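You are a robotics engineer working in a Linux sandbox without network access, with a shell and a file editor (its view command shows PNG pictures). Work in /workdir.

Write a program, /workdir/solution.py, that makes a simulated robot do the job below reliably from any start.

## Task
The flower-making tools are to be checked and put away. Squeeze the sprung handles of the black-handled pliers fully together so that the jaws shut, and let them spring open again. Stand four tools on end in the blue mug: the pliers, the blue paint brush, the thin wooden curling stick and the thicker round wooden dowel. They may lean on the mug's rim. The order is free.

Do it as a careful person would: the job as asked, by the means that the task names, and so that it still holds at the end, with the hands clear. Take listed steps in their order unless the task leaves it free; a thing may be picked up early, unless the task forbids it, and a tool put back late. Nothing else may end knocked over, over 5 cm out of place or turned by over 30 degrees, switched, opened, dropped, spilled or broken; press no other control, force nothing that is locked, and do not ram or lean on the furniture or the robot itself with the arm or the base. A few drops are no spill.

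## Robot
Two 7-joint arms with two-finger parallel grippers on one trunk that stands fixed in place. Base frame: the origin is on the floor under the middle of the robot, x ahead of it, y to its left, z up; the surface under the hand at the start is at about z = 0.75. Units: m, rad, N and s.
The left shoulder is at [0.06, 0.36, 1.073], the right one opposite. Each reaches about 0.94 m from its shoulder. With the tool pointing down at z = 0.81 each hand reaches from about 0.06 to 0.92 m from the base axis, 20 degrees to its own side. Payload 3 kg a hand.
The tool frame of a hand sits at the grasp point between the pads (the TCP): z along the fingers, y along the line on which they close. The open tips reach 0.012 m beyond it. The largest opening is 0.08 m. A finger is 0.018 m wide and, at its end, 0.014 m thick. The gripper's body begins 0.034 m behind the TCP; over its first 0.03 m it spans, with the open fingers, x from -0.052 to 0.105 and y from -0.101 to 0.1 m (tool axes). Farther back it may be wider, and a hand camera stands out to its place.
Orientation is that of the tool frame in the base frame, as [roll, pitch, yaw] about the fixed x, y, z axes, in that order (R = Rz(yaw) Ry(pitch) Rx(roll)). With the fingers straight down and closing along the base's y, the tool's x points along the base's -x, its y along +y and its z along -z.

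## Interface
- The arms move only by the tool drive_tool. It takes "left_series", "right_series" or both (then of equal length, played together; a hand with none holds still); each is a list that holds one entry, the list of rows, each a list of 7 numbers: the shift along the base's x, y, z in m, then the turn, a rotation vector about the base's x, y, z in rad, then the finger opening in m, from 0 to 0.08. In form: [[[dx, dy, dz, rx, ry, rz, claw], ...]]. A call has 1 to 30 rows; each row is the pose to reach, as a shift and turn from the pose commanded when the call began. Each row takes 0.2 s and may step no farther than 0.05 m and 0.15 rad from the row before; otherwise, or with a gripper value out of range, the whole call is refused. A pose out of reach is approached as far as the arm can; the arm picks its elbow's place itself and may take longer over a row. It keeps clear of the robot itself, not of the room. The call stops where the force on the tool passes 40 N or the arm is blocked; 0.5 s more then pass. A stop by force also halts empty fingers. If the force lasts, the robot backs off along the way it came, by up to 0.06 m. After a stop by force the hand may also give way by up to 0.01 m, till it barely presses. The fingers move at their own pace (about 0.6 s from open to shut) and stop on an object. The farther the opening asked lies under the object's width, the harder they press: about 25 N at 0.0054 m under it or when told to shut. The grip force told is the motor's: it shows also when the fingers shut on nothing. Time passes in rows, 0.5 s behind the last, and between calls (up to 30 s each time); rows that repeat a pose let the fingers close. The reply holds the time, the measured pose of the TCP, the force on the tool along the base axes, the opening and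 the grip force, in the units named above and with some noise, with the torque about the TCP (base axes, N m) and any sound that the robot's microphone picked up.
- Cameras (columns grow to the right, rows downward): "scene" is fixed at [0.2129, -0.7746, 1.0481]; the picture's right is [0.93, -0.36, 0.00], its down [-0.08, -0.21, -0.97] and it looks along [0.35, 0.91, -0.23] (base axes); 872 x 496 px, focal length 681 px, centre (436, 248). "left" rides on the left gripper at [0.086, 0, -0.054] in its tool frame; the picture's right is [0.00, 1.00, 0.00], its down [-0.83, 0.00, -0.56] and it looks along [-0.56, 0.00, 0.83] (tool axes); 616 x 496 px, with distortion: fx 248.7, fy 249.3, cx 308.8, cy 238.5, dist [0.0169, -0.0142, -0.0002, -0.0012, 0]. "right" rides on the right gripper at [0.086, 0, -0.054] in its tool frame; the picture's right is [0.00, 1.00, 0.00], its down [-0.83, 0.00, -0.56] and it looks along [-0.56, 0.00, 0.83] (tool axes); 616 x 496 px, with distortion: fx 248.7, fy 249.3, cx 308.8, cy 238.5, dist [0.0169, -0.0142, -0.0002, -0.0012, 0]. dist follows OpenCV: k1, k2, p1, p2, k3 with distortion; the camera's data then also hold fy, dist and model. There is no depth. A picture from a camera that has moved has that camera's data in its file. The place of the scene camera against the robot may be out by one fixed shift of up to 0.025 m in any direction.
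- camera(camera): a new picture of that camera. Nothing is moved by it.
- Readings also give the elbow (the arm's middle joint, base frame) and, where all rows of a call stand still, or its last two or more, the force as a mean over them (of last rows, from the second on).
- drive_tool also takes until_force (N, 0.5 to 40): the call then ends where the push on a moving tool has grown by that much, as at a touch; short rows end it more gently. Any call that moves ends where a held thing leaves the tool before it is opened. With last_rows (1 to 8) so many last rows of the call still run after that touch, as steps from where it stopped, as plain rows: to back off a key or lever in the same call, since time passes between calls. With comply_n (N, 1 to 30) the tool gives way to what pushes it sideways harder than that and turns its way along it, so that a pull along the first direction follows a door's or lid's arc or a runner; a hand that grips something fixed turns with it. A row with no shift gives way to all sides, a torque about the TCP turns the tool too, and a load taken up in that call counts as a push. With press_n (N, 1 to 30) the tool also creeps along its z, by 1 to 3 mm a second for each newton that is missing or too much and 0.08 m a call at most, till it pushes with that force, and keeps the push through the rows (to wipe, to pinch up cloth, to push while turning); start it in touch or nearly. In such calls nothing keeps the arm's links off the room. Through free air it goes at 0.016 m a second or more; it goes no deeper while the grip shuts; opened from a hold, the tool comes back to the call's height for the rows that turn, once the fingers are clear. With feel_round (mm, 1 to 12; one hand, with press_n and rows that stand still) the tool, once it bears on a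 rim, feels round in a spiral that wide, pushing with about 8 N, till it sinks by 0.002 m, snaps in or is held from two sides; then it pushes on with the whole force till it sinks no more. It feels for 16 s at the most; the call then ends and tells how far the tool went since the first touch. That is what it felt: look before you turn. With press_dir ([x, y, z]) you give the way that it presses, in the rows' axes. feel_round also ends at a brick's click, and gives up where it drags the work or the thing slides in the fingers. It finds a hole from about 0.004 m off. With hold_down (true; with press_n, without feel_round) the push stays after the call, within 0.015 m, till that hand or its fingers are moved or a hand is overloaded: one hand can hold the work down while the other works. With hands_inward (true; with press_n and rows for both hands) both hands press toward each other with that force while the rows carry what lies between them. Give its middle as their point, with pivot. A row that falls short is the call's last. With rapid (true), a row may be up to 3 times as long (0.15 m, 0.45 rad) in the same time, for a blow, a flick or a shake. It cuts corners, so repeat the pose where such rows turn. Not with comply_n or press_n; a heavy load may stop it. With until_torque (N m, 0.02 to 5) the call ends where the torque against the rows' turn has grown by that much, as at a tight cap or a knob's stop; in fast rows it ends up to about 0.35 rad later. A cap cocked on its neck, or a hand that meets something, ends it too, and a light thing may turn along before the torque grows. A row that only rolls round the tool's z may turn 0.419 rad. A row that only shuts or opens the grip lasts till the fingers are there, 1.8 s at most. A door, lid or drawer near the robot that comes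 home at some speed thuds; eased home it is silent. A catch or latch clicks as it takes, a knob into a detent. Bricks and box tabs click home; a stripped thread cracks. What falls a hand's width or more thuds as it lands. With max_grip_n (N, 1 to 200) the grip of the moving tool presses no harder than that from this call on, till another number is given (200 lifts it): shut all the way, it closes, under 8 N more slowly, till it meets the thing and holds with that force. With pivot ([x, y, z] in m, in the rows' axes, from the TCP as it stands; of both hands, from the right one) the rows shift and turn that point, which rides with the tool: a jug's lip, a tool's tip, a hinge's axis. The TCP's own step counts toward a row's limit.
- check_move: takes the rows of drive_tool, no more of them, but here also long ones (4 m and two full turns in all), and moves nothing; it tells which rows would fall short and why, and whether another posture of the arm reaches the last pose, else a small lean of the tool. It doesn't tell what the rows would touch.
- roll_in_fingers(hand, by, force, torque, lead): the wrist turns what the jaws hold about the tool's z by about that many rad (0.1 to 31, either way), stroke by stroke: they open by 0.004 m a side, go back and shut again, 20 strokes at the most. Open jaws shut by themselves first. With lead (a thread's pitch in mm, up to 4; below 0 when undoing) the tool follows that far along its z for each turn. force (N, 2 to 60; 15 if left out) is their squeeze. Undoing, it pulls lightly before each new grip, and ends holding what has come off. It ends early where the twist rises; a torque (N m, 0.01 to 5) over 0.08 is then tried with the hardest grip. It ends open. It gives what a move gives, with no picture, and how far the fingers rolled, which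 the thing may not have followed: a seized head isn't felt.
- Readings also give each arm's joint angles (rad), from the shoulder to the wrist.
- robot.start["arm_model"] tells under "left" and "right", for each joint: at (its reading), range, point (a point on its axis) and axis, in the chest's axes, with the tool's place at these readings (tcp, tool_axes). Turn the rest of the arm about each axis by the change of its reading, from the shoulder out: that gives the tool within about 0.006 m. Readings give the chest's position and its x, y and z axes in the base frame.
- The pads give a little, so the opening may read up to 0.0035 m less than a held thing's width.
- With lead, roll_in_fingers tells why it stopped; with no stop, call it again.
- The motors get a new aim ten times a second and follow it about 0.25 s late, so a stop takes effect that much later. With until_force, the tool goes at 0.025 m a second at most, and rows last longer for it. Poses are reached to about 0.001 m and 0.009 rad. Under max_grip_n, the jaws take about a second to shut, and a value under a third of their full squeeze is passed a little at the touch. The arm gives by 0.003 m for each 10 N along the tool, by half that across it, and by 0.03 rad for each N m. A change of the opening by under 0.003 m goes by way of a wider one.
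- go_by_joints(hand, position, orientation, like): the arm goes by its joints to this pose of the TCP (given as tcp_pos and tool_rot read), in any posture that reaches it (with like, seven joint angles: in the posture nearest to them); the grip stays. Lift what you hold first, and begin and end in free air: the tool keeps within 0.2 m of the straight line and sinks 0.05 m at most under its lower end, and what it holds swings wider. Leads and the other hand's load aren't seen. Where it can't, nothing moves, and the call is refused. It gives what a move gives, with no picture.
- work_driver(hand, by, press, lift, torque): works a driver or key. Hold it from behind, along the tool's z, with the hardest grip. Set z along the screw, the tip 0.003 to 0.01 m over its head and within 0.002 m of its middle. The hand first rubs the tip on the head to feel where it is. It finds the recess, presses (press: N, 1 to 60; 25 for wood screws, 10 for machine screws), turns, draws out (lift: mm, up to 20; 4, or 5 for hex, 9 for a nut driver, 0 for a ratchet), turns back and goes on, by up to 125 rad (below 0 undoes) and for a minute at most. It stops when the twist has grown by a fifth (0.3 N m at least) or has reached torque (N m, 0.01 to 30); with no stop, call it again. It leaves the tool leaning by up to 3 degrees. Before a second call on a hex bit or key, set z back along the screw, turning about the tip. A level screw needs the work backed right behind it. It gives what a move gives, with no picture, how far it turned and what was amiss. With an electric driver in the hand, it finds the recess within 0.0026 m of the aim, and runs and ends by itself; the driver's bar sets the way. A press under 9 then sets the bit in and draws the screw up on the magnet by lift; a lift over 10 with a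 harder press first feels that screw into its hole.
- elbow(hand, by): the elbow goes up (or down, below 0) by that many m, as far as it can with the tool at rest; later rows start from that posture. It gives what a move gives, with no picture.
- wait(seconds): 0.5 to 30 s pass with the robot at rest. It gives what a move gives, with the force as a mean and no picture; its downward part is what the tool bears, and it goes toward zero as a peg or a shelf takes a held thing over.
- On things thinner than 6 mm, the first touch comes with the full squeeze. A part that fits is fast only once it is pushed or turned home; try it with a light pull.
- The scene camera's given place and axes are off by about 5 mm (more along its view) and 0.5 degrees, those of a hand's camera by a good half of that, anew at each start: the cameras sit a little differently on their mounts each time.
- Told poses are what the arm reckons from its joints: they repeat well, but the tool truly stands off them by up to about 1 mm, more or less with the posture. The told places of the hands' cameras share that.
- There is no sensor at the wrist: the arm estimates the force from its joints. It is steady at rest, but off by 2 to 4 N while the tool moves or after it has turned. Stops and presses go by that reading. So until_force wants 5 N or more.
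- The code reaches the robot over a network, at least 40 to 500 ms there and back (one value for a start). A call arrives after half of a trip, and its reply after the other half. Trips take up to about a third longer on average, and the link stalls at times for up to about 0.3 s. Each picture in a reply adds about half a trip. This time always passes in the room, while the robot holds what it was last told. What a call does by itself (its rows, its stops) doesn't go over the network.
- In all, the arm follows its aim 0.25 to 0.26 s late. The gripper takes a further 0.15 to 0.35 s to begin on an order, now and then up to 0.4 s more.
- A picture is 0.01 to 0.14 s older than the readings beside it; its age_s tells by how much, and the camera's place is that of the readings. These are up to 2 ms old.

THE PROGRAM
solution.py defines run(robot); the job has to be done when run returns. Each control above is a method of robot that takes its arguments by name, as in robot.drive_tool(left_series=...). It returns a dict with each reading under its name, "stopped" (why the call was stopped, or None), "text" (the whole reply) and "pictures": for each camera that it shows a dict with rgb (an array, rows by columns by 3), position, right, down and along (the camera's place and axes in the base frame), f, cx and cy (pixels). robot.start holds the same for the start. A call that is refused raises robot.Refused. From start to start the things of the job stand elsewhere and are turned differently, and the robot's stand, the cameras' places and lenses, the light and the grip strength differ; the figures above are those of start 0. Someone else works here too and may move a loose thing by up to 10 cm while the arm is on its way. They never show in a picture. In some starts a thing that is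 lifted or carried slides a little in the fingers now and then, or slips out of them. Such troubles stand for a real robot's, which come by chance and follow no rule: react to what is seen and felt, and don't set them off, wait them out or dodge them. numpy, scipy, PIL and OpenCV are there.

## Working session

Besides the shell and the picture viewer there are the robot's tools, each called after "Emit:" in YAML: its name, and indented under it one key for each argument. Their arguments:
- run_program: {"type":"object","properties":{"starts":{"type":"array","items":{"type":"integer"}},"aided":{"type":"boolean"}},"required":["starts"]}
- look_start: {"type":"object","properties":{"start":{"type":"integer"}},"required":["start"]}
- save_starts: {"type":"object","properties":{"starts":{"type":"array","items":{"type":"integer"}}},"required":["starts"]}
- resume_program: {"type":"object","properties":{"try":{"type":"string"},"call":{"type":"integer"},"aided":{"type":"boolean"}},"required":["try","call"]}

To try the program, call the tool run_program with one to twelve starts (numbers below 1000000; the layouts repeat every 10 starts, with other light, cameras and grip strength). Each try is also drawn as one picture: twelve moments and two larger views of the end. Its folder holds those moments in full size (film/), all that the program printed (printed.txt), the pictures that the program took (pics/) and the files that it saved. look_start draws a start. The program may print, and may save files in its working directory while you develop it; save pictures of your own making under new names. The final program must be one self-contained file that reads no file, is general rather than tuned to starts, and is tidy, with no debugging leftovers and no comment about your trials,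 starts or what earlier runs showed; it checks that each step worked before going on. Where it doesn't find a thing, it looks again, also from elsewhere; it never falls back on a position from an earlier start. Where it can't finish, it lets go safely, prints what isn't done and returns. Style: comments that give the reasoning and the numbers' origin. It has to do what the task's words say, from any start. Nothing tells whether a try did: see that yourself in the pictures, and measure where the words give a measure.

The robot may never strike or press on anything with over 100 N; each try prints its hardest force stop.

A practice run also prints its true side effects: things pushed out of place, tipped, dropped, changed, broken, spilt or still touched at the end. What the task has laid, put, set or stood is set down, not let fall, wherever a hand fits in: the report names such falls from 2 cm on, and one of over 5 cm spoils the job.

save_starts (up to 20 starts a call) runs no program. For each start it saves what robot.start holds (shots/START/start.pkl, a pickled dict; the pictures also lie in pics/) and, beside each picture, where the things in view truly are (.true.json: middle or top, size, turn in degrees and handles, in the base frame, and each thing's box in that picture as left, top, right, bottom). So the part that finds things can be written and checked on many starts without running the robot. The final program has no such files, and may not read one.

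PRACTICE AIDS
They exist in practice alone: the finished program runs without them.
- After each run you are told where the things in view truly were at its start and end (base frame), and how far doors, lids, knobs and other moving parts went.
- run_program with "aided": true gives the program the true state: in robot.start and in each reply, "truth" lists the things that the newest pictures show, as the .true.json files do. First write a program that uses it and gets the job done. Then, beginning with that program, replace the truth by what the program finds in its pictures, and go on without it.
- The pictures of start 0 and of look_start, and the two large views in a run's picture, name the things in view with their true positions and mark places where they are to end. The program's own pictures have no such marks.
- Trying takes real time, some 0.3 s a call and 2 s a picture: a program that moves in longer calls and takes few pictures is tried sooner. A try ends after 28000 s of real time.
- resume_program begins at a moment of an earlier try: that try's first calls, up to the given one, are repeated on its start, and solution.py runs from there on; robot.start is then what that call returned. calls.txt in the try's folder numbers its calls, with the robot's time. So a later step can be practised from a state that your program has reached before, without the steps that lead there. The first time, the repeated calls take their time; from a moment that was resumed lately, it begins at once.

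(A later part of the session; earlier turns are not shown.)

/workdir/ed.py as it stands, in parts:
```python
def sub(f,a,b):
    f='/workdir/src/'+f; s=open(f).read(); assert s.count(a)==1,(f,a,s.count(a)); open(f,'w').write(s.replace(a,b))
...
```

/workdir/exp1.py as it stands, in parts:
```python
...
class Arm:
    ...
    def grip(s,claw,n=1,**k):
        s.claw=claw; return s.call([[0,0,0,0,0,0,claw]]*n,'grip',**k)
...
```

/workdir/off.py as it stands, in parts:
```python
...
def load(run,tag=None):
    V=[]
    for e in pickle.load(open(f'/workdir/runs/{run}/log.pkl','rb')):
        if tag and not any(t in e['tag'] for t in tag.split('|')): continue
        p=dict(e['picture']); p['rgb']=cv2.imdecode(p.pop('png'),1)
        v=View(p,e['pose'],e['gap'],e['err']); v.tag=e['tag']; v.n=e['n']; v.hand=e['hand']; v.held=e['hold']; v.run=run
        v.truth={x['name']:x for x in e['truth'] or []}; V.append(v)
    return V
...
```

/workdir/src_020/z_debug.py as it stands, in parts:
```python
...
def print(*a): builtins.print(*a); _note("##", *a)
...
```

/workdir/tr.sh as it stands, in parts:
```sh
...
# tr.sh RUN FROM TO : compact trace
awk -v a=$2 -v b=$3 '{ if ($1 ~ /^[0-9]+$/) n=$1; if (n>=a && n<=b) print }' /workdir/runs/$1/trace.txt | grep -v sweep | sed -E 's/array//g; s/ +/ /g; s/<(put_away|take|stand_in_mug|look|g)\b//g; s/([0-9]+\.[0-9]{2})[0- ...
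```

```bash
cd /workdir && for n in 119 169 345 399; do sed -n "$((n-10)),$((n))p" runs/023_start32/trace.txt | sed -E 's/array//g; s/ +/ /g; s/<(put_away|take|stand_in_mug|look|g)\b//g; s/([0-9]+\.[0-9]{2})[0-9]{6,}/\1/g; s/stopped in row ([0-9]+) \([a-z]+ hand\): /STOP \1 /; s/the force on the tool changed by as much as was asked/touch/; s/; the commanded pose is now the measured one//' | cut -c1-250; echo; done; grep -n touch_table runs/023_start32/trace.txt | tail -14 | sed -E 's/array//g; s/ +/ /g; s/<(put_away|take|stand_in_mug|look|g)\b//g; s/([0-9]+\.[0-9]{2})[0-9]{6,}/\1/g; s/stopped in row ([0-9]+) \([a-z]+ hand\): /STOP \1 /; s/the force on the tool changed by as much as was asked/touch/; s/; the commanded pose is now the measured one//' | cut -c1-250
```

```text
90 go<travel<hover_over right t=116.0 [0.7698, -0.3884, 0.9633] [32. 10. 0.] F [-1.7, 2.8, 0.8] gap 0.08 0.1 q [ 0.2 0.7 -0.3 1.3 0.1 1.3 -0.6] 
91 picture<hover_over right
 > find_lying [([ 0.7267, -0.3636, 3.2681])]
 > find_mug [ 0.6886 -0.207 4.7124]
92 go<travel<hover_over right t=117.9 [0.7723, -0.3852, 0.8344] [32. 10. -0.] F [-0.7, 3.0, 0.8] gap 0.08 0.1 q [ 0.2 0.9 -0.2 1.3 0.1 1.1 -0.6] 
93 picture<hover_over right
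 > find_lying [([ 0.7276, -0.3618, 3.2594])]
94 go<touch_table right t=119.6 [0.7729, -0.3838, 0.8341] [32. 10. -0.] F [0.7, 2.5, 0.8] gap 0.0241 0.1 q [ 0.2 0.9 -0.2 1.3 0.1 1.1 -0.6] 
95 go<touch_table right t=123.6 [0.773, -0.385, 0.7697] [32. 10. 0.] F [-2.6, 0.6, 1.1] gap 0.0241 0.4 q [ 0.1 1. -0.2 1.3 0.1 1. -0.6] 
96 go<touch_table right t=125.2 [0.7732, -0.3852, 0.7698] [32. 10. 0.] F [0.1, -0.7, 1.2] gap 0.0241 0.0 q [ 0.1 1. -0.2 1.3 0.1 1. -0.6] STOP 5 touch; the commanded pose now lies on the row's line, as far along as the tool got 
## Trouble: the hand met something above the table.

130 go<travel<hover_over right t=168.1 [0.7709, -0.386, 0.9636] [32. 11. 0.] F [0.9, -0.1, -0.3] gap 0.0798 0.1 q [ 0.2 0.7 -0.3 1.3 0.1 1.3 -0.6] 
131 picture<hover_over right
 > find_lying [([ 0.7264, -0.3633, 3.2463])]
 > find_mug [ 0.6885 -0.207 4.7124]
132 go<travel<hover_over right t=170.0 [0.771, -0.3866, 0.8344] [31. 10. -0.] F [0.3, -0.3, 3.5] gap 0.0798 0.1 q [ 0.2 0.9 -0.2 1.3 0.1 1.1 -0.6] 
133 picture<hover_over right
 > find_lying [([ 0.7272, -0.3616, 3.2463])]
134 go<touch_table right t=171.7 [0.7718, -0.3851, 0.8331] [31. 10. -0.] F [-0.3, -0.2, 0.1] gap 0.0241 0.0 q [ 0.2 0.9 -0.2 1.3 0.1 1.1 -0.6] 
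135 go<touch_table right t=175.7 [0.7724, -0.3845, 0.7697] [31. 10. -0.] F [-1.5, 0.4, 5.9] gap 0.0242 0.3 q [ 0.2 1. -0.2 1.3 0.1 1. -0.6] 
136 go<touch_table right t=177.4 [0.7727, -0.3845, 0.7696] [31. 10. -0.] F [1.7, 0.2, 0.2] gap 0.0241 0.1 q [ 0.2 1. -0.2 1.3 0.1 1. -0.6] STOP 6 touch; the commanded pose now lies on the row's line, as far along as the tool got 
## Trouble: the hand met something above the table.

 > choose_grasp ('right', -0.046, False, 10, 25, ([ 0.506 , -0.36 , 3.1416]), ([ 0.7247, -0.3641, 3.2463]))
264 go<travel<hover_over right t=379.5 [0.7696, -0.3866, 0.9629] [31. 10. 0.] F [-0.4, 1.6, -3.3] gap 0.08 0.0 q [ 0.2 0.7 -0.3 1.3 0.1 1.3 -0.6] 
265 picture<hover_over right
 > find_lying [([ 0.726 , -0.3636, 3.2594])]
 > find_mug [ 0.6884 -0.2066 4.7124]
266 go<travel<hover_over right t=381.6 [0.7712, -0.3867, 0.8341] [32. 10. -0.] F [-1.4, 2.6, -1.6] gap 0.08 0.0 q [ 0.2 0.9 -0.2 1.3 0.1 1.1 -0.6] 
267 picture<hover_over right
 > find_lying [([ 0.7272, -0.3614, 3.2463])]
268 go<touch_table right t=383.3 [0.7728, -0.3848, 0.8343] [31. 10. -0.] F [-1.1, 2.3, -1.9] gap 0.0242 0.1 q [ 0.2 0.9 -0.2 1.3 0.1 1.1 -0.6] 
269 go<touch_table right t=387.6 [0.7717, -0.3849, 0.7699] [31. 10. 0.] F [-0.2, -3.1, 1.3] gap 0.0243 0.0 q [ 0.1 1. -0.2 1.3 0.1 1. -0.6] STOP 17 touch; the commanded pose now lies on the row's line, as far along as the tool got 
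## Trouble: the hand met something above the table.

 > choose_grasp ('right', -0.046, False, 10, 25, ([ 0.506 , -0.04 , 3.1416]), ([ 0.7247, -0.3638, 3.2376]))
307 go<travel<hover_over right t=440.2 [0.7685, -0.3877, 0.9629] [31. 10. 0.] F [-1.5, -0.7, -1.3] gap 0.08 0.1 q [ 0.2 0.7 -0.3 1.3 0.1 1.3 -0.6] 
308 picture<hover_over right
 > find_lying [([ 0.7264, -0.3636, 3.255 ])]
 > find_mug [ 0.6884 -0.2072 4.7124]
309 go<travel<hover_over right t=442.2 [0.7717, -0.3867, 0.8338] [31. 10. 0.] F [-1.2, -0.9, -0.6] gap 0.08 0.1 q [ 0.2 0.9 -0.3 1.3 0.1 1.1 -0.6] 
310 picture<hover_over right
 > find_lying [([ 0.7272, -0.3618, 3.2463])]
311 go<touch_table right t=444.0 [0.7725, -0.385, 0.8335] [31. 10. -0.] F [-2.6, -0.6, -0.9] gap 0.0241 0.0 q [ 0.2 0.9 -0.3 1.3 0.1 1.1 -0.6] 
312 go<touch_table right t=448.4 [0.7716, -0.3849, 0.7699] [31. 10. 0.] F [1.6, -0.1, 4.1] gap 0.0241 0.3 q [ 0.2 1. -0.2 1.3 0.1 1. -0.6] STOP 17 touch; the commanded pose now lies on the row's line, as far along as the tool got 
## Trouble: the hand met something above the table.

398:312 go<touch_table right t=448.4 [0.7716, -0.3849, 0.7699] [31. 10. 0.] F [1.6, -0.1, 4.1] gap 0.0241 0.3 q [ 0.2 1. -0.2 1.3 0.1 1. -0.6] STOP 17 touch; the commanded pose now lies on the row's line, as far along as the tool got 
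451:354 go<touch_table right t=505.6 [0.7633, -0.333, 0.9202] [5. 0. 6.] F [0.7, 1.4, 1.5] gap 0.0244 0.2 q [ 0.2 0.7 -0.2 1.5 0.3 1. -0.2] 
452:355 go<touch_table right t=511.0 [0.7636, -0.3333, 0.8248] [6. 0. 6.] F [2.1, -1.5, 0.9] gap 0.0244 0.0 q [ 0.2 0.8 -0.2 1.5 0.3 0.9 -0.3] 
453:356 go<touch_table right t=514.3 [0.7636, -0.3332, 0.7683] [5. 0. 6.] F [-2.2, -0.6, 0.1] gap 0.0244 0.1 q [ 0.2 0.9 -0.2 1.5 0.4 0.8 -0.3] 
454:357 go<touch_table right t=516.6 [0.7637, -0.3332, 0.7648] [5. 0. 6.] F [-2.1, 1.9, 0.2] gap 0.0244 0.5 q [ 0.2 0.9 -0.2 1.5 0.4 0.8 -0.3] STOP 8 touch; the commanded pose now lies on the row's line, as far along as the tool got 
455:358 go<touch_table right t=517.3 [0.7635, -0.3329, 0.766] [ 6. -0. 6.] F [0.2, 1.1, 0.2] gap 0.0244 0.0 q [ 0.2 0.9 -0.2 1.5 0.4 0.8 -0.3] 
458:361 go<touch_table<lay_down right t=525.3 [0.5857, 0.0253, 0.7942] [-0. -0. 6.] F [0.1, 1.8, -1.3] gap 0.0079 34.6 q [ 0.7 0.7 -0.1 1.8 0.2 0.6 0.5] 
459:362 go<touch_table<lay_down right t=527.2 [0.586, 0.0253, 0.7682] [0. 0. 6.] F [-0.5, -1.5, 0.9] gap 0.0079 36.0 q [ 0.7 0.8 -0. 1.8 0.2 0.5 0.4] 
460:363 go<touch_table<lay_down right t=528.7 [0.5863, 0.0252, 0.7669] [0. 0. 6.] F [1.3, 0.2, 0.8] gap 0.0079 35.2 q [ 0.7 0.8 -0. 1.8 0.2 0.5 0.4] STOP 4 touch; the commanded pose now lies on the row's line, as far along as the tool got 
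461:364 go<touch_table<lay_down right t=529.5 [0.586, 0.0252, 0.7673] [0. 0. 6.] F [0.2, -0.4, -2.2] gap 0.0079 34.6 q [ 0.7 0.8 -0. 1.8 0.2 0.5 0.4] 
480:377 go<touch_table left t=549.9 [0.5843, -0.002, 0.7949] [-12. 30. -0.] F [-0.4, -0.6, 1.5] gap 0.08 0.0 q [0.4 1. 0.2 1.3 0. 1.4 0.4] 
481:378 go<touch_table left t=551.9 [0.5845, -0.0018, 0.7687] [-12. 30. 0.] F [0.2, -0.2, 0.3] gap 0.08 0.0 q [0.4 1. 0.2 1.3 0. 1.4 0.4] 
482:379 go<touch_table left t=554.2 [0.585, -0.0014, 0.7654] [-12. 30. 0.] F [0.1, 0.0, -0.7] gap 0.08 0.2 q [0.4 1. 0.2 1.3 0. 1.4 0.4] STOP 8 touch; the commanded pose now lies on the row's line, as far along as the tool got 
483:380 go<touch_table left t=555.1 [0.5845, -0.0019, 0.766] [-12. 30. 0.] F [0.3, -1.2, -1.2] gap 0.08 0.0 q [0.4 1. 0.2 1.3 0. 1.4 0.4] 
```

```bash
cd /workdir && cat src/g_plan.py && cat src/a_head.py
```

```text
# ------------------------------------------------------------------------------------- planning

HOVER = 0.07 * UP       # from here the camera sees a whole tool, and it sharply
OVERVIEW = 0.2 * UP     # and from here wherever it may have been moved to
MOVED = 0.14            # the 0.1 by which someone may move a thing, and a margin


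@dataclass
class Grasp:
    """A way to take a lying tool."""
    arm: Arm
    grip: Grip
    backward: bool      # with the camera over the tool's head instead of its foot
    pitch: float
    roll: float = 0
    skew: float = 0     # askew to the tool, which then turns as the fingers shut
    stopover: np.ndarray = field(default=None, compare=False)     # if it can't go to the mug yet

    def poses(self, places):
        """The hand's poses with its fingertips on the table, for rows of a tool's places."""
        xy = on_table(places, np.array([[self.grip.at, self.grip.aside]]))[:, 0]
        yaws = places[:, 2] + self.skew + np.pi * (not self.backward)
        easiest = self.arm.easiest_yaw(xy)
        poses = np.zeros((len(places), 6))
        poses[:, 3] = easiest + wrap(yaws - easiest)
        poses[:, 4:] = self.pitch, self.roll
        poses[:, :2] = xy - rotation(poses).apply(PINCH)[:, :2]
        corner = np.array([0.009, self.grip.opening / 2 + 0.012, 0.012])       # of a fingertip
        poses[:, 2] = TABLE + np.abs(rotation(poses).as_matrix()[:, 2]) @ corner
        return poses

    def pose(self, place):
        return self.poses(place[None])[0]

    def cost(self, room, places):
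        return self.arm.cost(room, self.poses(places), self.grip.opening)

    def hold(self, tool):
        """How the tool will sit in the fingers."""
        angle = self.pitch + np.pi * self.backward
        return Hold(tool, self.grip, np.array([self.grip.at, angle, 0, 0]))

    def can_stand(self, tool):
        """The fingers must stay over the rim, and the camera, then under the hand, beside it."""
        return (not any((self.backward, self.roll, self.skew, self.grip.aside))
                and self.pitch > 19 * DEG
                and tool.length / 2 - self.grip.at > RIM - MUG_FLOOR + 0.018)


def way_in(room, hold, yaw):
    """Poses to look at the mug, upright beside and over it, just over the rim, and on the floor."""
    forward, mug = heading(yaw), room.mug[:2]
    spot = mug + room.contents.free_spot(hold.tool, yaw)[0]
    top, bottom = (spot + (height - RIM) * np.tan(LEAN) * forward
                   for height in (RIM + 0.012, MUG_FLOOR))
    # The camera sees the whole mug only from farther back. A step aside takes the tool out of its
    # way; should the tool slip there, it topples past the mug and not against it.
    aside = min((0.085 * heading(yaw + turn) for turn in (-np.pi / 2, np.pi / 2)),
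                key=lambda step: room.risk(mug + step - np.outer([0, 0.13], forward)).sum())
    high = RIM + 0.02 + room.contents.tallest
    return np.array([np.r_[mug + aside - 0.09 * forward, RIM + 0.11, yaw, -17 * DEG, 0],
                     hold.upright(mug + aside, high, yaw), hold.upright(top, high, yaw),
                     hold.upright(top, RIM + 0.012, yaw), hold.upright(bottom, MUG_FLOOR, yaw)])


def mug_yaws(room, arm, hold):
    """The (cost, yaw) at which an arm can stand a held tool in the mug, the best first."""
    options = []
    for turn in np.arange(-135, 136, 15) * DEG:
        yaw = arm.bearing(room.mug) + turn
        poses = way_in(room, hold, yaw)
        cost = arm.cost(room, poses, hold.grip.opening, mug=False).max() + 0.1 * abs(turn)
        cost += ramp(room.from_mug(placed(poses[-1], CAMERA)), 0.04, 0.02)     # mind the handle
        cost += 3 * ramp(room.from_things(placed(poses[:2], hold.axis())).min(), 0.05, 0.01)
        # The foot wants a free way down, and the hand no tool's head leaning toward it.
        cost += 0.4 * ramp(room.contents.free_spot(hold.tool, yaw)[1], 0.009, 0.003)
        cost += 0.6 * ramp(np.max(room.contents.heads @ -heading(yaw), initial=0), 0.005, 0.03)
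        # A slipping tool lands under the hand or, once upright, its own length ahead of it.
        cost += room.risk(poses[:3, :2] + np.outer([-0.04, 0.09, 0.14], heading(yaw))).sum()
        options.append((cost, yaw))
    return sorted(option for option in options if np.isfinite(option[0]))


def stopovers(room, tool, others):
    """Places between the shoulders where the table is bare around a tool."""
    places = lattice(room.front + np.arange(0.1, 0.27, 0.04), np.arange(-0.4, 0.41, 0.04),
                     np.arange(12) * 30 * DEG)
    outline = on_table(places, lattice(np.linspace(-1, 1, 15) * (tool.length / 2 + 0.02),
                                       np.linspace(-1, 1, 7) * (tool.width / 2 + 0.03)))
    free = room.table.grid.read(room.table.bare, outline).mean(1) > 0.97
    free &= room.from_things(at_height(outline, TABLE)).min(1) > 0.01
    free &= room.from_mug(at_height(outline, TABLE)).min(1) > 0.02
    for other, place in others:
        free &= away_from(other, place, outline).min(1) > other.width / 2 + 0.01
    return places[free]


def possible_takes(room, arms, tool, place, others, tried):
    """Each (cost, grasp, place) by which a hand gets at a lying tool. Rods stand on either end."""
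    ends = [place, place + [0, 0, np.pi]] if tool is ROD else [place]
    pitches = np.arange(0, 41, 10) * DEG                  # beyond, the hand's back meets the table
    slants = np.array([(0, 0), (-6, 0), (6, 0), (0, -25), (0, 25)]) * DEG     # more would miss it
    takes = []
    for end, *choice, slant in itertools.product(ends, arms, tool.grips, (False, True), pitches,
                                                 slants):
        grasp = Grasp(*choice, *slant)
        if tried.count(grasp) > 2 or slant.any() and grasp.grip == PLIERS.grips[0]:
            continue
        cost = grasp.cost(room, end[None])[0] + np.abs(slant) @ [4, 3]
        cost += 0.15 * tried.count(grasp) ** 3            # once may be chance, twice hardly
        tips = placed(grasp.pose(end), np.outer([-1, 1], [0, grasp.grip.opening / 2 + 0.007, 0]))
        cost += sum(3 * (away_from(other, at, tips[:, :2]).min() < other.width / 2 + 0.012)
                    for other, at in others)
        if np.isfinite(cost):
            takes.append((cost, grasp, end))
    return takes


def choose_grasp(room, arms, tool, place, others, tried):
    """The best way to take a lying tool, and its place with the heading toward the foot."""
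    yaws = {}

    def to_mug(grasp):
        key = grasp.arm, grasp.grip, grasp.pitch
        if key not in yaws:
            yaws[key] = mug_yaws(room, grasp.arm, grasp.hold(tool)) + [(np.inf, 0)]
        return yaws[key]

    # The more the hand is pitched at the grip, the less it has to be at the mug.
    best_pitch = (30 if tool is PLIERS else 40) * DEG
    takes = possible_takes(room, arms, tool, place, others, tried)
    plans = [(cost + extra + abs(grasp.pitch - best_pitch) + 0.3 * (grasp.grip != tool.grips[0]),
              grasp, end, way_in(room, grasp.hold(tool), yaw))
             for cost, grasp, end in takes if grasp.can_stand(tool)
             for extra, yaw in to_mug(grasp)[:3]]

    # To carry a tool level, a grip near its middle with the fingers straight down is the firmest.
    places = stopovers(room, tool, others)
    level = sorted(((cost + 10 * np.hypot(grasp.grip.at, 2 * grasp.grip.aside) + grasp.pitch / 2,
                     grasp, end) for cost, grasp, end in takes), key=lambda take: take[0])
    if len(places):
        onward = np.min([grasp.cost(room, places) + to_mug(grasp)[0][0] for grasp in
                         (Grasp(arm, tool.grips[0], False, best_pitch) for arm in arms)], 0)
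        for cost, grasp, end in level[:12]:
            travel = np.abs(grasp.poses(places) - grasp.pose(end)) @ [0.5, 0.5, 0, 0.1, 0, 0]
            costs = cost + grasp.cost(room, places) + onward + travel + 1.5      # for a grip more
            stopover = places[costs.argmin()]
            plans.append((costs.min(), replace(grasp, stopover=stopover), end,
                          grasp.pose(stopover) + np.array([HOVER, 0 * HOVER])))

    for cost, grasp, end, then in sorted(plans, key=lambda plan: plan[0]):
        arm, pose = grasp.arm, grasp.pose(end)
        if np.isfinite(cost) and arm.can_go([
                *arm.route(room, arm.pose, pose + OVERVIEW), pose,
                *arm.route(room, pose, then[0], grasp.hold(tool)), *then[1:]]):
            return grasp, end
    raise Trouble("no hand can take it where it lies")

"""Check the pliers and stand the four flower-making tools in the blue mug.

Both hand cameras sweep the table. That gives the places of the tools and the mug, and a map of
heights that the hands keep clear of. Each tool is then gripped near its upper end, measured in
the hand, turned upright and lowered to a free spot of the mug's floor. A tool that no hand can
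take straight to the mug is first laid down where one can.

A hand's pose is [x, y, z, yaw, pitch, roll]. With all angles zero the fingers point down and the
camera is on the robot's side; a positive pitch swings the fingers toward the camera's side.
Units are m, rad and N. The robot's sizes come from its description and its arm model; the sizes
and colours of the tools and the mug are measured in camera pictures. Costs only rank the choices:
0 is at ease, and 1 is about as bad as a joint at its limit.
"""
import contextlib
import functools
import itertools
from dataclasses import dataclass, field, replace

import cv2
import numpy as np
from scipy import ndimage
from scipy.spatial.transform import Rotation

DEG = np.pi / 180
TABLE = 0.75                    # as given; the last millimetres are felt for at each grip
SHOULDER = np.array([0.06, 0.36, 1.073])      # the left one
UP = np.array([0, 0, 1.0, 0, 0, 0])           # as a change of pose
BREAK = np.full((1, 3), np.nan)               # parts the strokes of an outline

RIM = TABLE + 0.095             # the mug's rim, floor and radii
MUG_FLOOR = TABLE + 0.007
MUG_INNER, MUG_OUTER, MUG_HANDLE = 0.0355, 0.039, 0.077
LEAN = 10 * DEG                 # a tool that is let go like this sinks to the rim off the hand

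CELL = 0.002                    # about one pixel of the sweep's pictures
VOXEL = 0.01                    # the grain of the map of obstacles
MAP_LOW, MAP_HIGH = np.array([0.26, -0.9]), np.array([1.06, 0.9])     # all that a hand reaches


class Trouble(Exception):
    """A step did not work; the text tells what was seen or felt."""


def heading(angle):
    """Unit vectors in the table's plane."""
    return np.stack([np.cos(angle), np.sin(angle)], -1)


def wrap(angle):
    """The same angle between -pi and pi."""
    return (angle + np.pi) % (2 * np.pi) - np.pi


def ramp(value, zero, one):
    """A soft threshold that runs from 0 at `zero` to 1 at `one`."""
    return np.clip((value - zero) / (one - zero), 0, 1)


def lattice(*axes):
    """All combinations of the axes' values, one to a row."""
    return np.stack(np.meshgrid(*axes, indexing="ij"), -1).reshape(-1, len(axes))


def at_height(xy, z):
    """Points of the plane with a third coordinate added."""
    xy = np.asarray(xy)
    return np.concatenate([xy, np.broadcast_to(z, xy.shape[:-1])[..., None]], -1)


def pick(image, pixels, outside=np.nan):
    """Bilinear samples of an image at any array of (column, row); OpenCV wants them in a block."""
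    flat = np.asarray(pixels, np.float32).reshape(-1, 2)
    block = np.pad(flat, ((0, -len(flat) % 1024), (0, 0))).reshape(-1, 1024, 2)
    values = cv2.remap(image, block, None, cv2.INTER_LINEAR, borderValue=(outside,) * 4)
    values = values.reshape(-1, *image.shape[2:])[:len(flat)]
    return values.reshape(pixels.shape[:-1] + image.shape[2:])


def disc(radius, cell):
    return cv2.getStructuringElement(cv2.MORPH_ELLIPSE, (2 * round(radius / cell) + 1,) * 2)


def climb(score, start, steps, rounds=4):
    """Maximise a vectorised score on ever finer lattices; gives the best point and its score."""
    offsets = lattice(*[np.arange(-2, 3) * step for step in steps])
    for level in range(rounds):
        points = start + offsets / 2 ** level
        scores = score(points)
        start = points[np.argmax(scores)]
    return start, float(scores.max())


def from_shoulders(xy):
    """Distance from the nearer shoulder; a hand reaches 0.8 pointing down, and 0.93 tilted."""
    return np.linalg.norm(np.abs(xy) - SHOULDER[:2], axis=-1)


def rotation(pose):
    """The tool frame's orientation at a pose, or at rows of poses."""
    return Rotation.from_euler("ZXY", pose[..., [3, 5, 4]] + [0, 0, np.pi])


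def placed(pose, points):
    """Points of the tool frame in the base frame, at a pose or at each of several."""
    origin = pose[:3] if pose.ndim == 1 else pose[:, None, :3]
    return origin + np.asarray(points) @ rotation(pose).inv().as_matrix()
```

```bash
cd /workdir && cat src/c_tools.py; ls runs/023_start32/pics | sed -n 1,200p | tr '\n' ' '
```

```text
# ------------------------------------------------------------------------ the tools, lying flat

@dataclass(frozen=True)
class Grip:
    """A place at which a tool can be held."""
    at: float               # where along the tool
    opening: float          # of the fingers on the way down
    gaps: tuple             # the range that the fingers read when they hold it there
    aside: float = 0        # how far off the tool's middle line


@dataclass(frozen=True, eq=False)
class Tool:
    """A kind of tool. Its own x runs from its middle to its foot, the end that goes down."""
    name: str
    length: float
    width: float
    grips: tuple            # the first is the usual one
    marks: tuple            # (cue, points, reach of the flanks, weight): the lines that it shows
    enough: float           # the score of these marks lies well over this, and clutter's under it


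def line(start, end, count):
    """Points along a tool's middle line."""
    return np.column_stack([np.linspace(start, end, count), np.zeros(count)])


# The middle lines of the pliers' handles when they are sprung open.
HANDLES = np.array([(x, side * y) for side in (-1, 1) for x, y in zip(
    np.linspace(-0.0595, -0.0115, 6), (0.025, 0.0265, 0.026, 0.023, 0.019, 0.013))])

# The pliers go into the mug by both handles; out of a tight place, by the joint or by one handle.
# A negative weight marks where the line must have ended: longer things are not the tool.
PLIERS = Tool("pliers", 0.127, 0.062,
              (Grip(-0.044, 0.08, (0.036, 0.052)), Grip(0.018, 0.036, (0.008, 0.024)),
               *(Grip(-0.046, 0.024, (0.005, 0.013), aside) for aside in (-0.026, 0.026))),
              (("black", HANDLES, 0.012, 0.8), ("steel", line(0.004, 0.026, 4), 0.018, 0.2)),
              0.52)
BRUSH = Tool("paint brush", 0.145, 0.008,                 # it stands with its bristles up
             tuple(Grip(at, 0.024, (0.003, 0.011)) for at in (-0.038, 0, 0.03, 0.058)),
             (("blue", line(-0.037, 0.069, 14), 0.011, 0.8),
              ("steel", line(-0.058, -0.046, 3), 0.008, 0.2),
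              ("blue", np.r_[line(-0.056, -0.046, 2), line(0.078, 0.088, 2)], 0.011, -0.5)), 0.4)
ROD = Tool("wooden stick or dowel", 0.167, 0.01,          # alike but for 3 mm of thickness
           tuple(Grip(at, 0.024, (0.003, 0.012)) for at in (-0.047, -0.062, -0.025, 0)),
           (("tan", line(-0.08, 0.08, 21), 0.008, 1.0),
            ("tan", np.r_[line(-0.098, -0.088, 2), line(0.088, 0.098, 2)], 0.008, -0.3)), 0.53)
# The short and wide go in first: the hand then stays above them when it brings the long ones.
TOOLS = [PLIERS, BRUSH, ROD, ROD]


def on_table(place, points):
    """Where a lying tool's own points are; `place` is its middle and heading, or rows of them."""
    place = np.asarray(place)[..., None, :]
    return (place[..., :2] + points[:, :1] * heading(place[..., 2])
            + points[:, 1:] * heading(place[..., 2] + np.pi / 2))


def mark_score(table, marks, places):
    """How much each mark stands out from both its flanks, as a weighted mean from about 0 to 1."""
    def read(image, points, aside):
        return table.grid.read(image, on_table(places, points + [0, aside]))

    score = 0
    for cue, points, flank, weight in marks:
        left, middle, right = (read(table.cues[cue], points, y) for y in (-flank, 0, flank))
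        ridge = np.tanh(1.5 * (middle - np.maximum(left, right)))
        score += weight * (ridge if weight > 0 else np.maximum(ridge, 0)).mean(-1)
    # Most of a tool has table on both sides; the fringe of an edge or another thing has not.
    _, points, flank, _ = marks[0]
    alone = (read(table.bare, points, -flank) * read(table.bare, points, flank)).mean(-1)
    return score * ramp(alone, 0.2, 0.55)


def find_lying(table, tool, most):
    """The places of up to `most` such tools on the table, the clearest first."""
    grid, cue = table.grid, table.cues[tool.marks[0][0]]
    stride = max(1, round(0.004 / grid.cell))             # half a tool's thickness
    thin = cv2.morphologyEx(cue, cv2.MORPH_TOPHAT, disc(0.013, grid.cell))
    cells = grid.xy[::stride, ::stride][thin[::stride, ::stride] > 0.45].astype(np.float32)
    cells = cells[from_shoulders(cells) < 0.93]
    if not len(cells):
        return []
    angles = np.arange(0, 360, 3) * DEG
    scores = np.array([mark_score(table, tool.marks, at_height(cells, angle)) for angle in angles])
    starts, scores = at_height(cells, angles[scores.argmax(0)]), scores.max(0)
    finds = []
    for _ in range(most + 2):                             # the coarse ranking may be a little out
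        start = starts[scores.argmax()]
        place, score = max((climb(lambda places: mark_score(table, tool.marks, places),
                                  start + [0, 0, turn], (0.003, 0.003, 2 * DEG))
                            for turn in (0, np.pi)), key=lambda find: find[1])
        if score > tool.enough and all(away_from(tool, other, place[:2]) > 0.006
                                       for other, _ in finds):
            finds.append((place, score))
        scores[away_from(tool, start, cells) < 0.008] = -1
    return [place for place, _ in sorted(finds, key=lambda find: -find[1])[:most]]


def away_from(tool, place, xy):
    """Distance of points from a lying tool's middle line."""
    offset = xy - place[:2]
    along = np.clip(offset @ heading(place[2]), -tool.length / 2, tool.length / 2)
    return np.linalg.norm(offset - along[..., None] * heading(place[2]), axis=-1)

000_left.json 000_left.png 000_right.json 000_right.png 000_scene.json 000_scene.png 005_left.json 005_left.png 007_left.json 007_left.png 009_left.json 009_left.png 011_left.json 011_left.png 014_left.json 014_left.png 016_left.json 016_left.png 018_left.json 018_left.png 022_right.json 022_right.png 024_right.json 024_right.png 026_right.json 026_right.png 028_right.json 028_right.png 031_right.json 031_right.png 033_right.json 033_right.png 035_right.json 035_right.png 041_left.json 041_left.png 043_left.json 043_left.png 053_left.json 053_left.png 063_left.json 063_left.png 072_left.json 072_left.png 074_left.json 074_left.png 076_left.json 076_left.png 078_left.json 078_left.png 081_left.json 081_left.png 083_left.json 083_left.png 085_left.json 085_left.png 089_right.json 089_right.png 091_right.json 091_right.png 094_right.json 094_right.png 096_right.json 096_right.png 098_right.json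 098_right.png 100_right.json 100_right.png 103_right.json 103_right.png 109_right.json 109_right.png 111_right.json 111_right.png 120_left.json 120_left.png 122_left.json 122_left.png 124_left.json 124_left.png 126_left.json 126_left.png 129_left.json 129_left.png 131_left.json 131_left.png 133_left.json 133_left.png 136_right.json 136_right.png 139_right.json 139_right.png 141_right.json 141_right.png 143_right.json 143_right.png 145_right.json 145_right.png 147_right.json 147_right.png 150_right.json 150_right.png 155_right.json 155_right.png 157_right.json 157_right.png 165_left.json 165_left.png 168_left.json 168_left.png 170_left.json 170_left.png 172_left.json 172_left.png 174_left.json 174_left.png 176_left.json 176_left.png 178_left.json 178_left.png 182_right.json 182_right.png 184_right.json 184_right.png 186_right.json 186_right.png 188_right.json 188_right.png 190_right.json 190_right.png 192_right.json 192_right.png 194_right.json 194_right.png 209_left.json 209_left.png 211_left.json 211_left.png 220_left.json 220_left.png 223_left.json 223_left.png 227_left.json 227_left.png 236_right.json 236_right.png 241_right.json 241_right.png 244_right.json 244_right.png 252_right.json 252_right.png 256_right.json 256_right.png 259_right.json 259_right.png 266_right.json 266_right.png 271_right.json 271_right.png 274_right.json 274_right.png 284_right.json 284_right.png 288_right.json 288_right.png 291_right.json 291_right.png 298_right.json 298_right.png 303_right.json 303_right.png 305_right.json 305_right.png 312_left.json 312_left.png 314_left.json 314_left.png 316_left.json 316_left.png 318_left.json 318_left.png 320_left.json 320_left.png 322_left.json 322_left.png 324_left.json 324_left.png 327_right.json 327_right.png 330_right.json 330_right.png 332_right.json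 332_right.png 334_right.json 334_right.png 336_right.json 336_right.png 338_right.json 338_right.png 
```

```bash
cd /workdir && python3 -c "
import cv2,numpy as np
a=cv2.imread('runs/023_start32/pics/109_right.png');b=cv2.imread('runs/023_start32/pics/111_right.png')
cv2.imwrite('pics/tmp_a.png',np.hstack([a,b]))
import pickle
L=pickle.load(open('runs/023_start32/log.pkl','rb'))
for l in L:
    if l['n'] in (93,133,267,310,353):
        print(l['n'],[t for t in l['truth'] if 'plier' in str(t).lower()])
"
```

```text
93 [{'name': 'pliers handle', 'centre': [0.742, -0.373, 0.755], 'moves': 'turns', 'axis': [0.0, 0.0, 1.0], 'pivot': [0.709, -0.362, 0.755], 'now': -0.0, 'shut_open': [0.0, 14.0]}, {'name': 'black-handled pliers', 'centre': [0.728, -0.35, 0.755], 'size': [0.123, 0.039, 0.009], 'yaw': -172.0, 'tilt': 180, 'foot_top_z': [0.75, 0.759]}]
133 [{'name': 'pliers handle', 'centre': [0.741, -0.373, 0.755], 'moves': 'turns', 'axis': [0.0, 0.0, 1.0], 'pivot': [0.709, -0.362, 0.755], 'now': -0.0, 'shut_open': [0.0, 14.0]}, {'name': 'black-handled pliers', 'centre': [0.728, -0.35, 0.755], 'size': [0.123, 0.039, 0.009], 'yaw': -173.0, 'tilt': 180, 'foot_top_z': [0.75, 0.759]}]
267 [{'name': 'pliers handle', 'centre': [0.741, -0.373, 0.755], 'moves': 'turns', 'axis': [0.0, 0.0, 1.0], 'pivot': [0.709, -0.362, 0.755], 'now': -0.0, 'shut_open': [0.0, 14.0]}, {'name': 'black-handled pliers', 'centre': [0.728, -0.35, 0.755], 'size': [0.123, 0.039, 0.009], 'yaw': -173.0, 'tilt': 180, 'foot_top_z': [0.75, 0.759]}]
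310 [{'name': 'pliers handle', 'centre': [0.741, -0.373, 0.755], 'moves': 'turns', 'axis': [0.0, 0.0, 1.0], 'pivot': [0.709, -0.362, 0.755], 'now': -0.0, 'shut_open': [0.0, 14.0]}, {'name': 'black-handled pliers', 'centre': [0.728, -0.35, 0.755], 'size': [0.123, 0.039, 0.009], 'yaw': -173.0, 'tilt': 180, 'foot_top_z': [0.75, 0.759]}]
353 [{'name': 'pliers handle', 'centre': [0.741, -0.373, 0.755], 'moves': 'turns', 'axis': [0.0, 0.0, 1.0], 'pivot': [0.709, -0.362, 0.755], 'now': -0.0, 'shut_open': [0.0, 14.0]}, {'name': 'black-handled pliers', 'centre': [0.728, -0.35, 0.755], 'size': [0.123, 0.039, 0.009], 'yaw': -173.0, 'tilt': 180, 'foot_top_z': [0.75, 0.759]}]
```

View /workdir/pics/tmp_a.png

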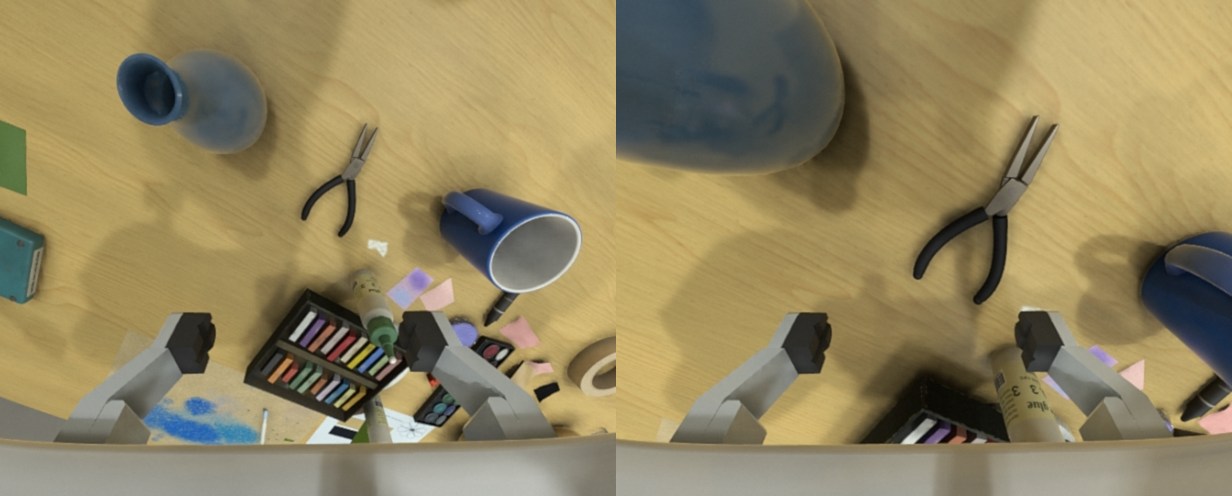

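```bash
cd /workdir && cp -r src src_023 && grep -n "grip.opening" src/*.py && cat ed.py && sed -n 60,85p runs/023_start32/calls.txt | cut -c1-150
```

```text
src/f_arm.py:99:        opening = self.hold.grip.opening if self.hold else min(0.08, 1.5 * self.gap + 0.02)
src/g_plan.py:29:        corner = np.array([0.009, self.grip.opening / 2 + 0.012, 0.012])       # of a fingertip
src/g_plan.py:37:        return self.arm.cost(room, self.poses(places), self.grip.opening)
src/g_plan.py:73:        cost = arm.cost(room, poses, hold.grip.opening, mug=False).max() + 0.1 * abs(turn)
src/g_plan.py:112:        tips = placed(grasp.pose(end), np.outer([-1, 1], [0, grasp.grip.opening / 2 + 0.007, 0]))
src/h_job.py:134:        arm.opening = grasp.grip.opening
def sub(f,a,b):
    f='/workdir/src/'+f; s=open(f).read(); assert s.count(a)==1,(f,a,s.count(a)); open(f,'w').write(s.replace(a,b))
def between(f,a,b,new):
    f='/workdir/src/'+f; s=open(f).read(); i=s.index(a); j=s.index(b,i) if b else len(s); open(f,'w').write(s[:i]+new+s[j:])
60 76.9 s camera
61 78.2 s drive_tool
62 78.2 s camera
63 79.5 s drive_tool
64 79.6 s camera
65 80.8 s drive_tool
66 80.9 s camera
67 82.1 s drive_tool
68 82.2 s camera
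69 83.5 s drive_tool
70 83.6 s camera
71 84.8 s drive_tool
72 84.9 s camera
73 88.0 s go_by_joints
74 90.2 s drive_tool
75 90.2 s camera
76 92.2 s drive_tool
77 92.3 s camera
78 93.6 s drive_tool
79 93.7 s camera
80 95.0 s drive_tool
81 95.1 s camera
82 96.3 s drive_tool
83 96.4 s camera
84 97.6 s drive_tool
85 97.7 s camera
```

```bash
cd /workdir && python3 - <<'E'
from ed import *
sub('g_plan.py','''    def poses(self, places):
        """The hand's poses with''','''    @property
    def opening(self):
        """Askew, a finger's corner takes up some of the room beside the tool."""
        return self.grip.opening + 0.018 * abs(np.tan(self.skew))

    def poses(self, places):
        """The hand's poses with''')
sub('g_plan.py','corner = np.array([0.009, self.grip.opening / 2 + 0.012, 0.012])       # of a fingertip','corner = np.array([0.009, self.opening / 2 + 0.012, 0.012])       # of a fingertip')
sub('g_plan.py','self.poses(places), self.grip.opening)','self.poses(places), self.opening)')
sub('g_plan.py','[0, grasp.grip.opening / 2 + 0.007, 0]','[0, grasp.opening / 2 + 0.007, 0]')
sub('h_job.py','arm.opening = grasp.grip.opening','arm.opening = grasp.opening')
E
./build.sh; ./tr.sh 023_start32 50 60 170
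```

```text
1406 solution.py
50 fingers left t=62.6 [0.5137, 0.0944, 0.7661] [-73. 30. 0.] F [-0.1, 0.2, -0.4] gap 0.0446 35.0 q [ 0.4 0.7 0.2 1.9 -0.5 1.1 -0.3] thud 
51 can_go<reachable<approach_mug left every row is in reach
52 go<travel<approach_mug left t=65.6 [0.5981, -0.1219, 0.9553] [-87. -17. -0.] F [0.6, 0.5, -1.6] gap 0.0445 35.1 q [ 0.2 0.6 0.5 1.6 -0.1 0.7 -0.8] 
53 picture<approach_mug left
 > measure (999.0, ([-0.044 , 31.8 , -2.2918, 0.0011]))
 > find_mug [ 0.689 -0.2076 1.9199]
54 can_go<reachable<approach_mug left every row is in reach
55 go<lower_into_mug left t=70.0 [0.6932, -0.2252, 0.9637] [-87. -48. -0.] F [-0.8, 1.3, -1.2] gap 0.0 27.7 q [ 0.2 1.1 0.8 1.1 0. 0.6 -1.1] STOP 10 the held thing left t
## Trouble: it slipped out of the fingers.
56 fingers<release<let_go left t=71.0 [0.6932, -0.2251, 0.9642] [-87. -48. -0.] F [-1.1, 0.7, -0.9] gap 0.02 0.0 q [ 0.2 1.1 0.8 1.1 0. 0.6 -1.1] 
57 go<go_to_rest<let_go left t=72.4 [0.6933, -0.2244, 1.0793] [-87. -48. -0.] F [-0.4, 0.4, 0.2] gap 0.02 0.0 q [ 0.2 1. 0.8 1. 0. 0.7 -1. ] 
58 go_to_rest<let_go left t=75.4 [0.4495, 0.6004, 1.0804] [-0. -0. -0.] F [0.1, 0.2, 0.5] gap 0.02 0.1 q [-0.2 -0.3 -0.3 2.3 -0.1 1.1 -0.5] 
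```

```bash
cd /workdir && sed -n 52,60p runs/023_start32/calls.txt
```

```text
52 65.6 s drive_tool
53 65.7 s camera
54 67.1 s check_move
55 70.0 s drive_tool
56 71.0 s drive_tool
57 72.4 s drive_tool
58 75.4 s go_by_joints
59 76.8 s drive_tool
60 76.9 s camera
```

Emit:
resume_program:
  try: "023_start32"
  call: 58
  aided: true

```text
start 32: the program ran to its end; ended at 639 s after 388 calls; force stops 0; side effects: none; picture: runs/024_start32/film.png
truly, at the start (base frame, m): pliers handle middle [0.517, 0.126, 0.754], turned to -0.0 degrees (shut 0.0, open 14.0); black-handled pliers middle [0.491, 0.129, 0.755], turned 106.0 degrees; spare mug top [0.688, -0.205, 0.757], turned -90.0 degrees; blue paint brush middle [0.521, 0.349, 0.754], turned -174.0 degrees; wooden curling stick middle [0.608, 0.14, 0.754], turned -51.0 degrees; long wooden dowel middle [0.52, -0.435, 0.755], turned 149.0 degrees; blue mug middle [0.688, -0.223, 0.797], turned -90.0 degrees; glue nozzle cap middle [0.825, -0.266, 0.862], turned -105.0 degrees; number 3 glue bottle middle [0.825, -0.266, 0.796], turned -105.0 degrees; lilac crepe paper swatch middle [0.804, -0.199, 0.75], its own corners [[0.838, -0.181, 0.75], [0.776, -0.18, 0.75], [0.773, -0.214, 0.75], [0.829, -0.223, 0.75]], 100% lying open; blue bottle vase middle [0.73, -0.5, 0.823], turned -180.0 degrees; pale pink crepe paper scrap middle [0.795, -0.155, 0.751], its own corners [[0.823, -0.148, 0.75], [0.788, -0.13, 0.75], [0.762, -0.163, 0.75], [0.807, -0.179, 0.75]], 100% lying open; black wax crayon middle [0.749, -0.075, 0.757], turned 13.0 degrees; grey backing card middle [0.74, 0.35, 0.75], turned 174.0 degrees; warm grey pastel stick middle [0.912, -0.258, 0.778], turned 178.0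 degrees; white pastel stick middle [0.913, -0.307, 0.778], turned 179.0 degrees
truly, at the end (base frame, m): pliers handle middle [0.683, -0.282, 0.755], turned to -0.0 degrees (shut 0.0, open 14.0); black-handled pliers middle [0.674, -0.307, 0.755], turned -44.0 degrees; spare mug top [0.688, -0.204, 0.757], turned -93.0 degrees; blue paint brush middle [0.688, -0.225, 0.824], turned -90.0 degrees; wooden curling stick middle [0.694, -0.22, 0.827], turned 104.0 degrees; long wooden dowel middle [0.678, -0.224, 0.836], turned 118.0 degrees; crimper crank middle [0.559, -0.765, 0.893], turned to 0.0 degrees (shut 0.0, open 360.0); blue bottle vase middle [0.73, -0.5, 0.823], turned -180.0 degrees; kraft card strip middle [0.69, -0.73, 0.75], turned -174.0 degrees; cream colour test card middle [0.75, 0.62, 0.75], turned -176.0 degrees
truly, parts that move: pliers handle turns from 0 (shut) to 14 (open) degrees: -0 at the start, -0 to 14 on the way, -0 at the end; crimper crank turns from 0 (shut) to 360 (open) degrees: 0 at the start, 0 to 0 on the way, 0 at the end; crimper rear roller turns from 0 (shut) to 360 (open) degrees: 0 at the start, 0 to 0 on the way, 0 at the end
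Putting away the pliers.
Trouble: it slipped out of the fingers.
Putting away the pliers.
Trouble: it slipped out of the fingers.
Putting away the pliers.
Trouble: the fingers closed to 0.000 m.
Putting away the paint brush.
Putting away the wooden stick or dowel.
Putting away the wooden stick or dowel.
Putting away the pliers.
Trouble: the fingers closed to 0.000 m.
Putting away the pliers.
Trouble: the fingers closed to 0.000 m.
Not done, or not seen to be done: standing the pliers in the mug.
```

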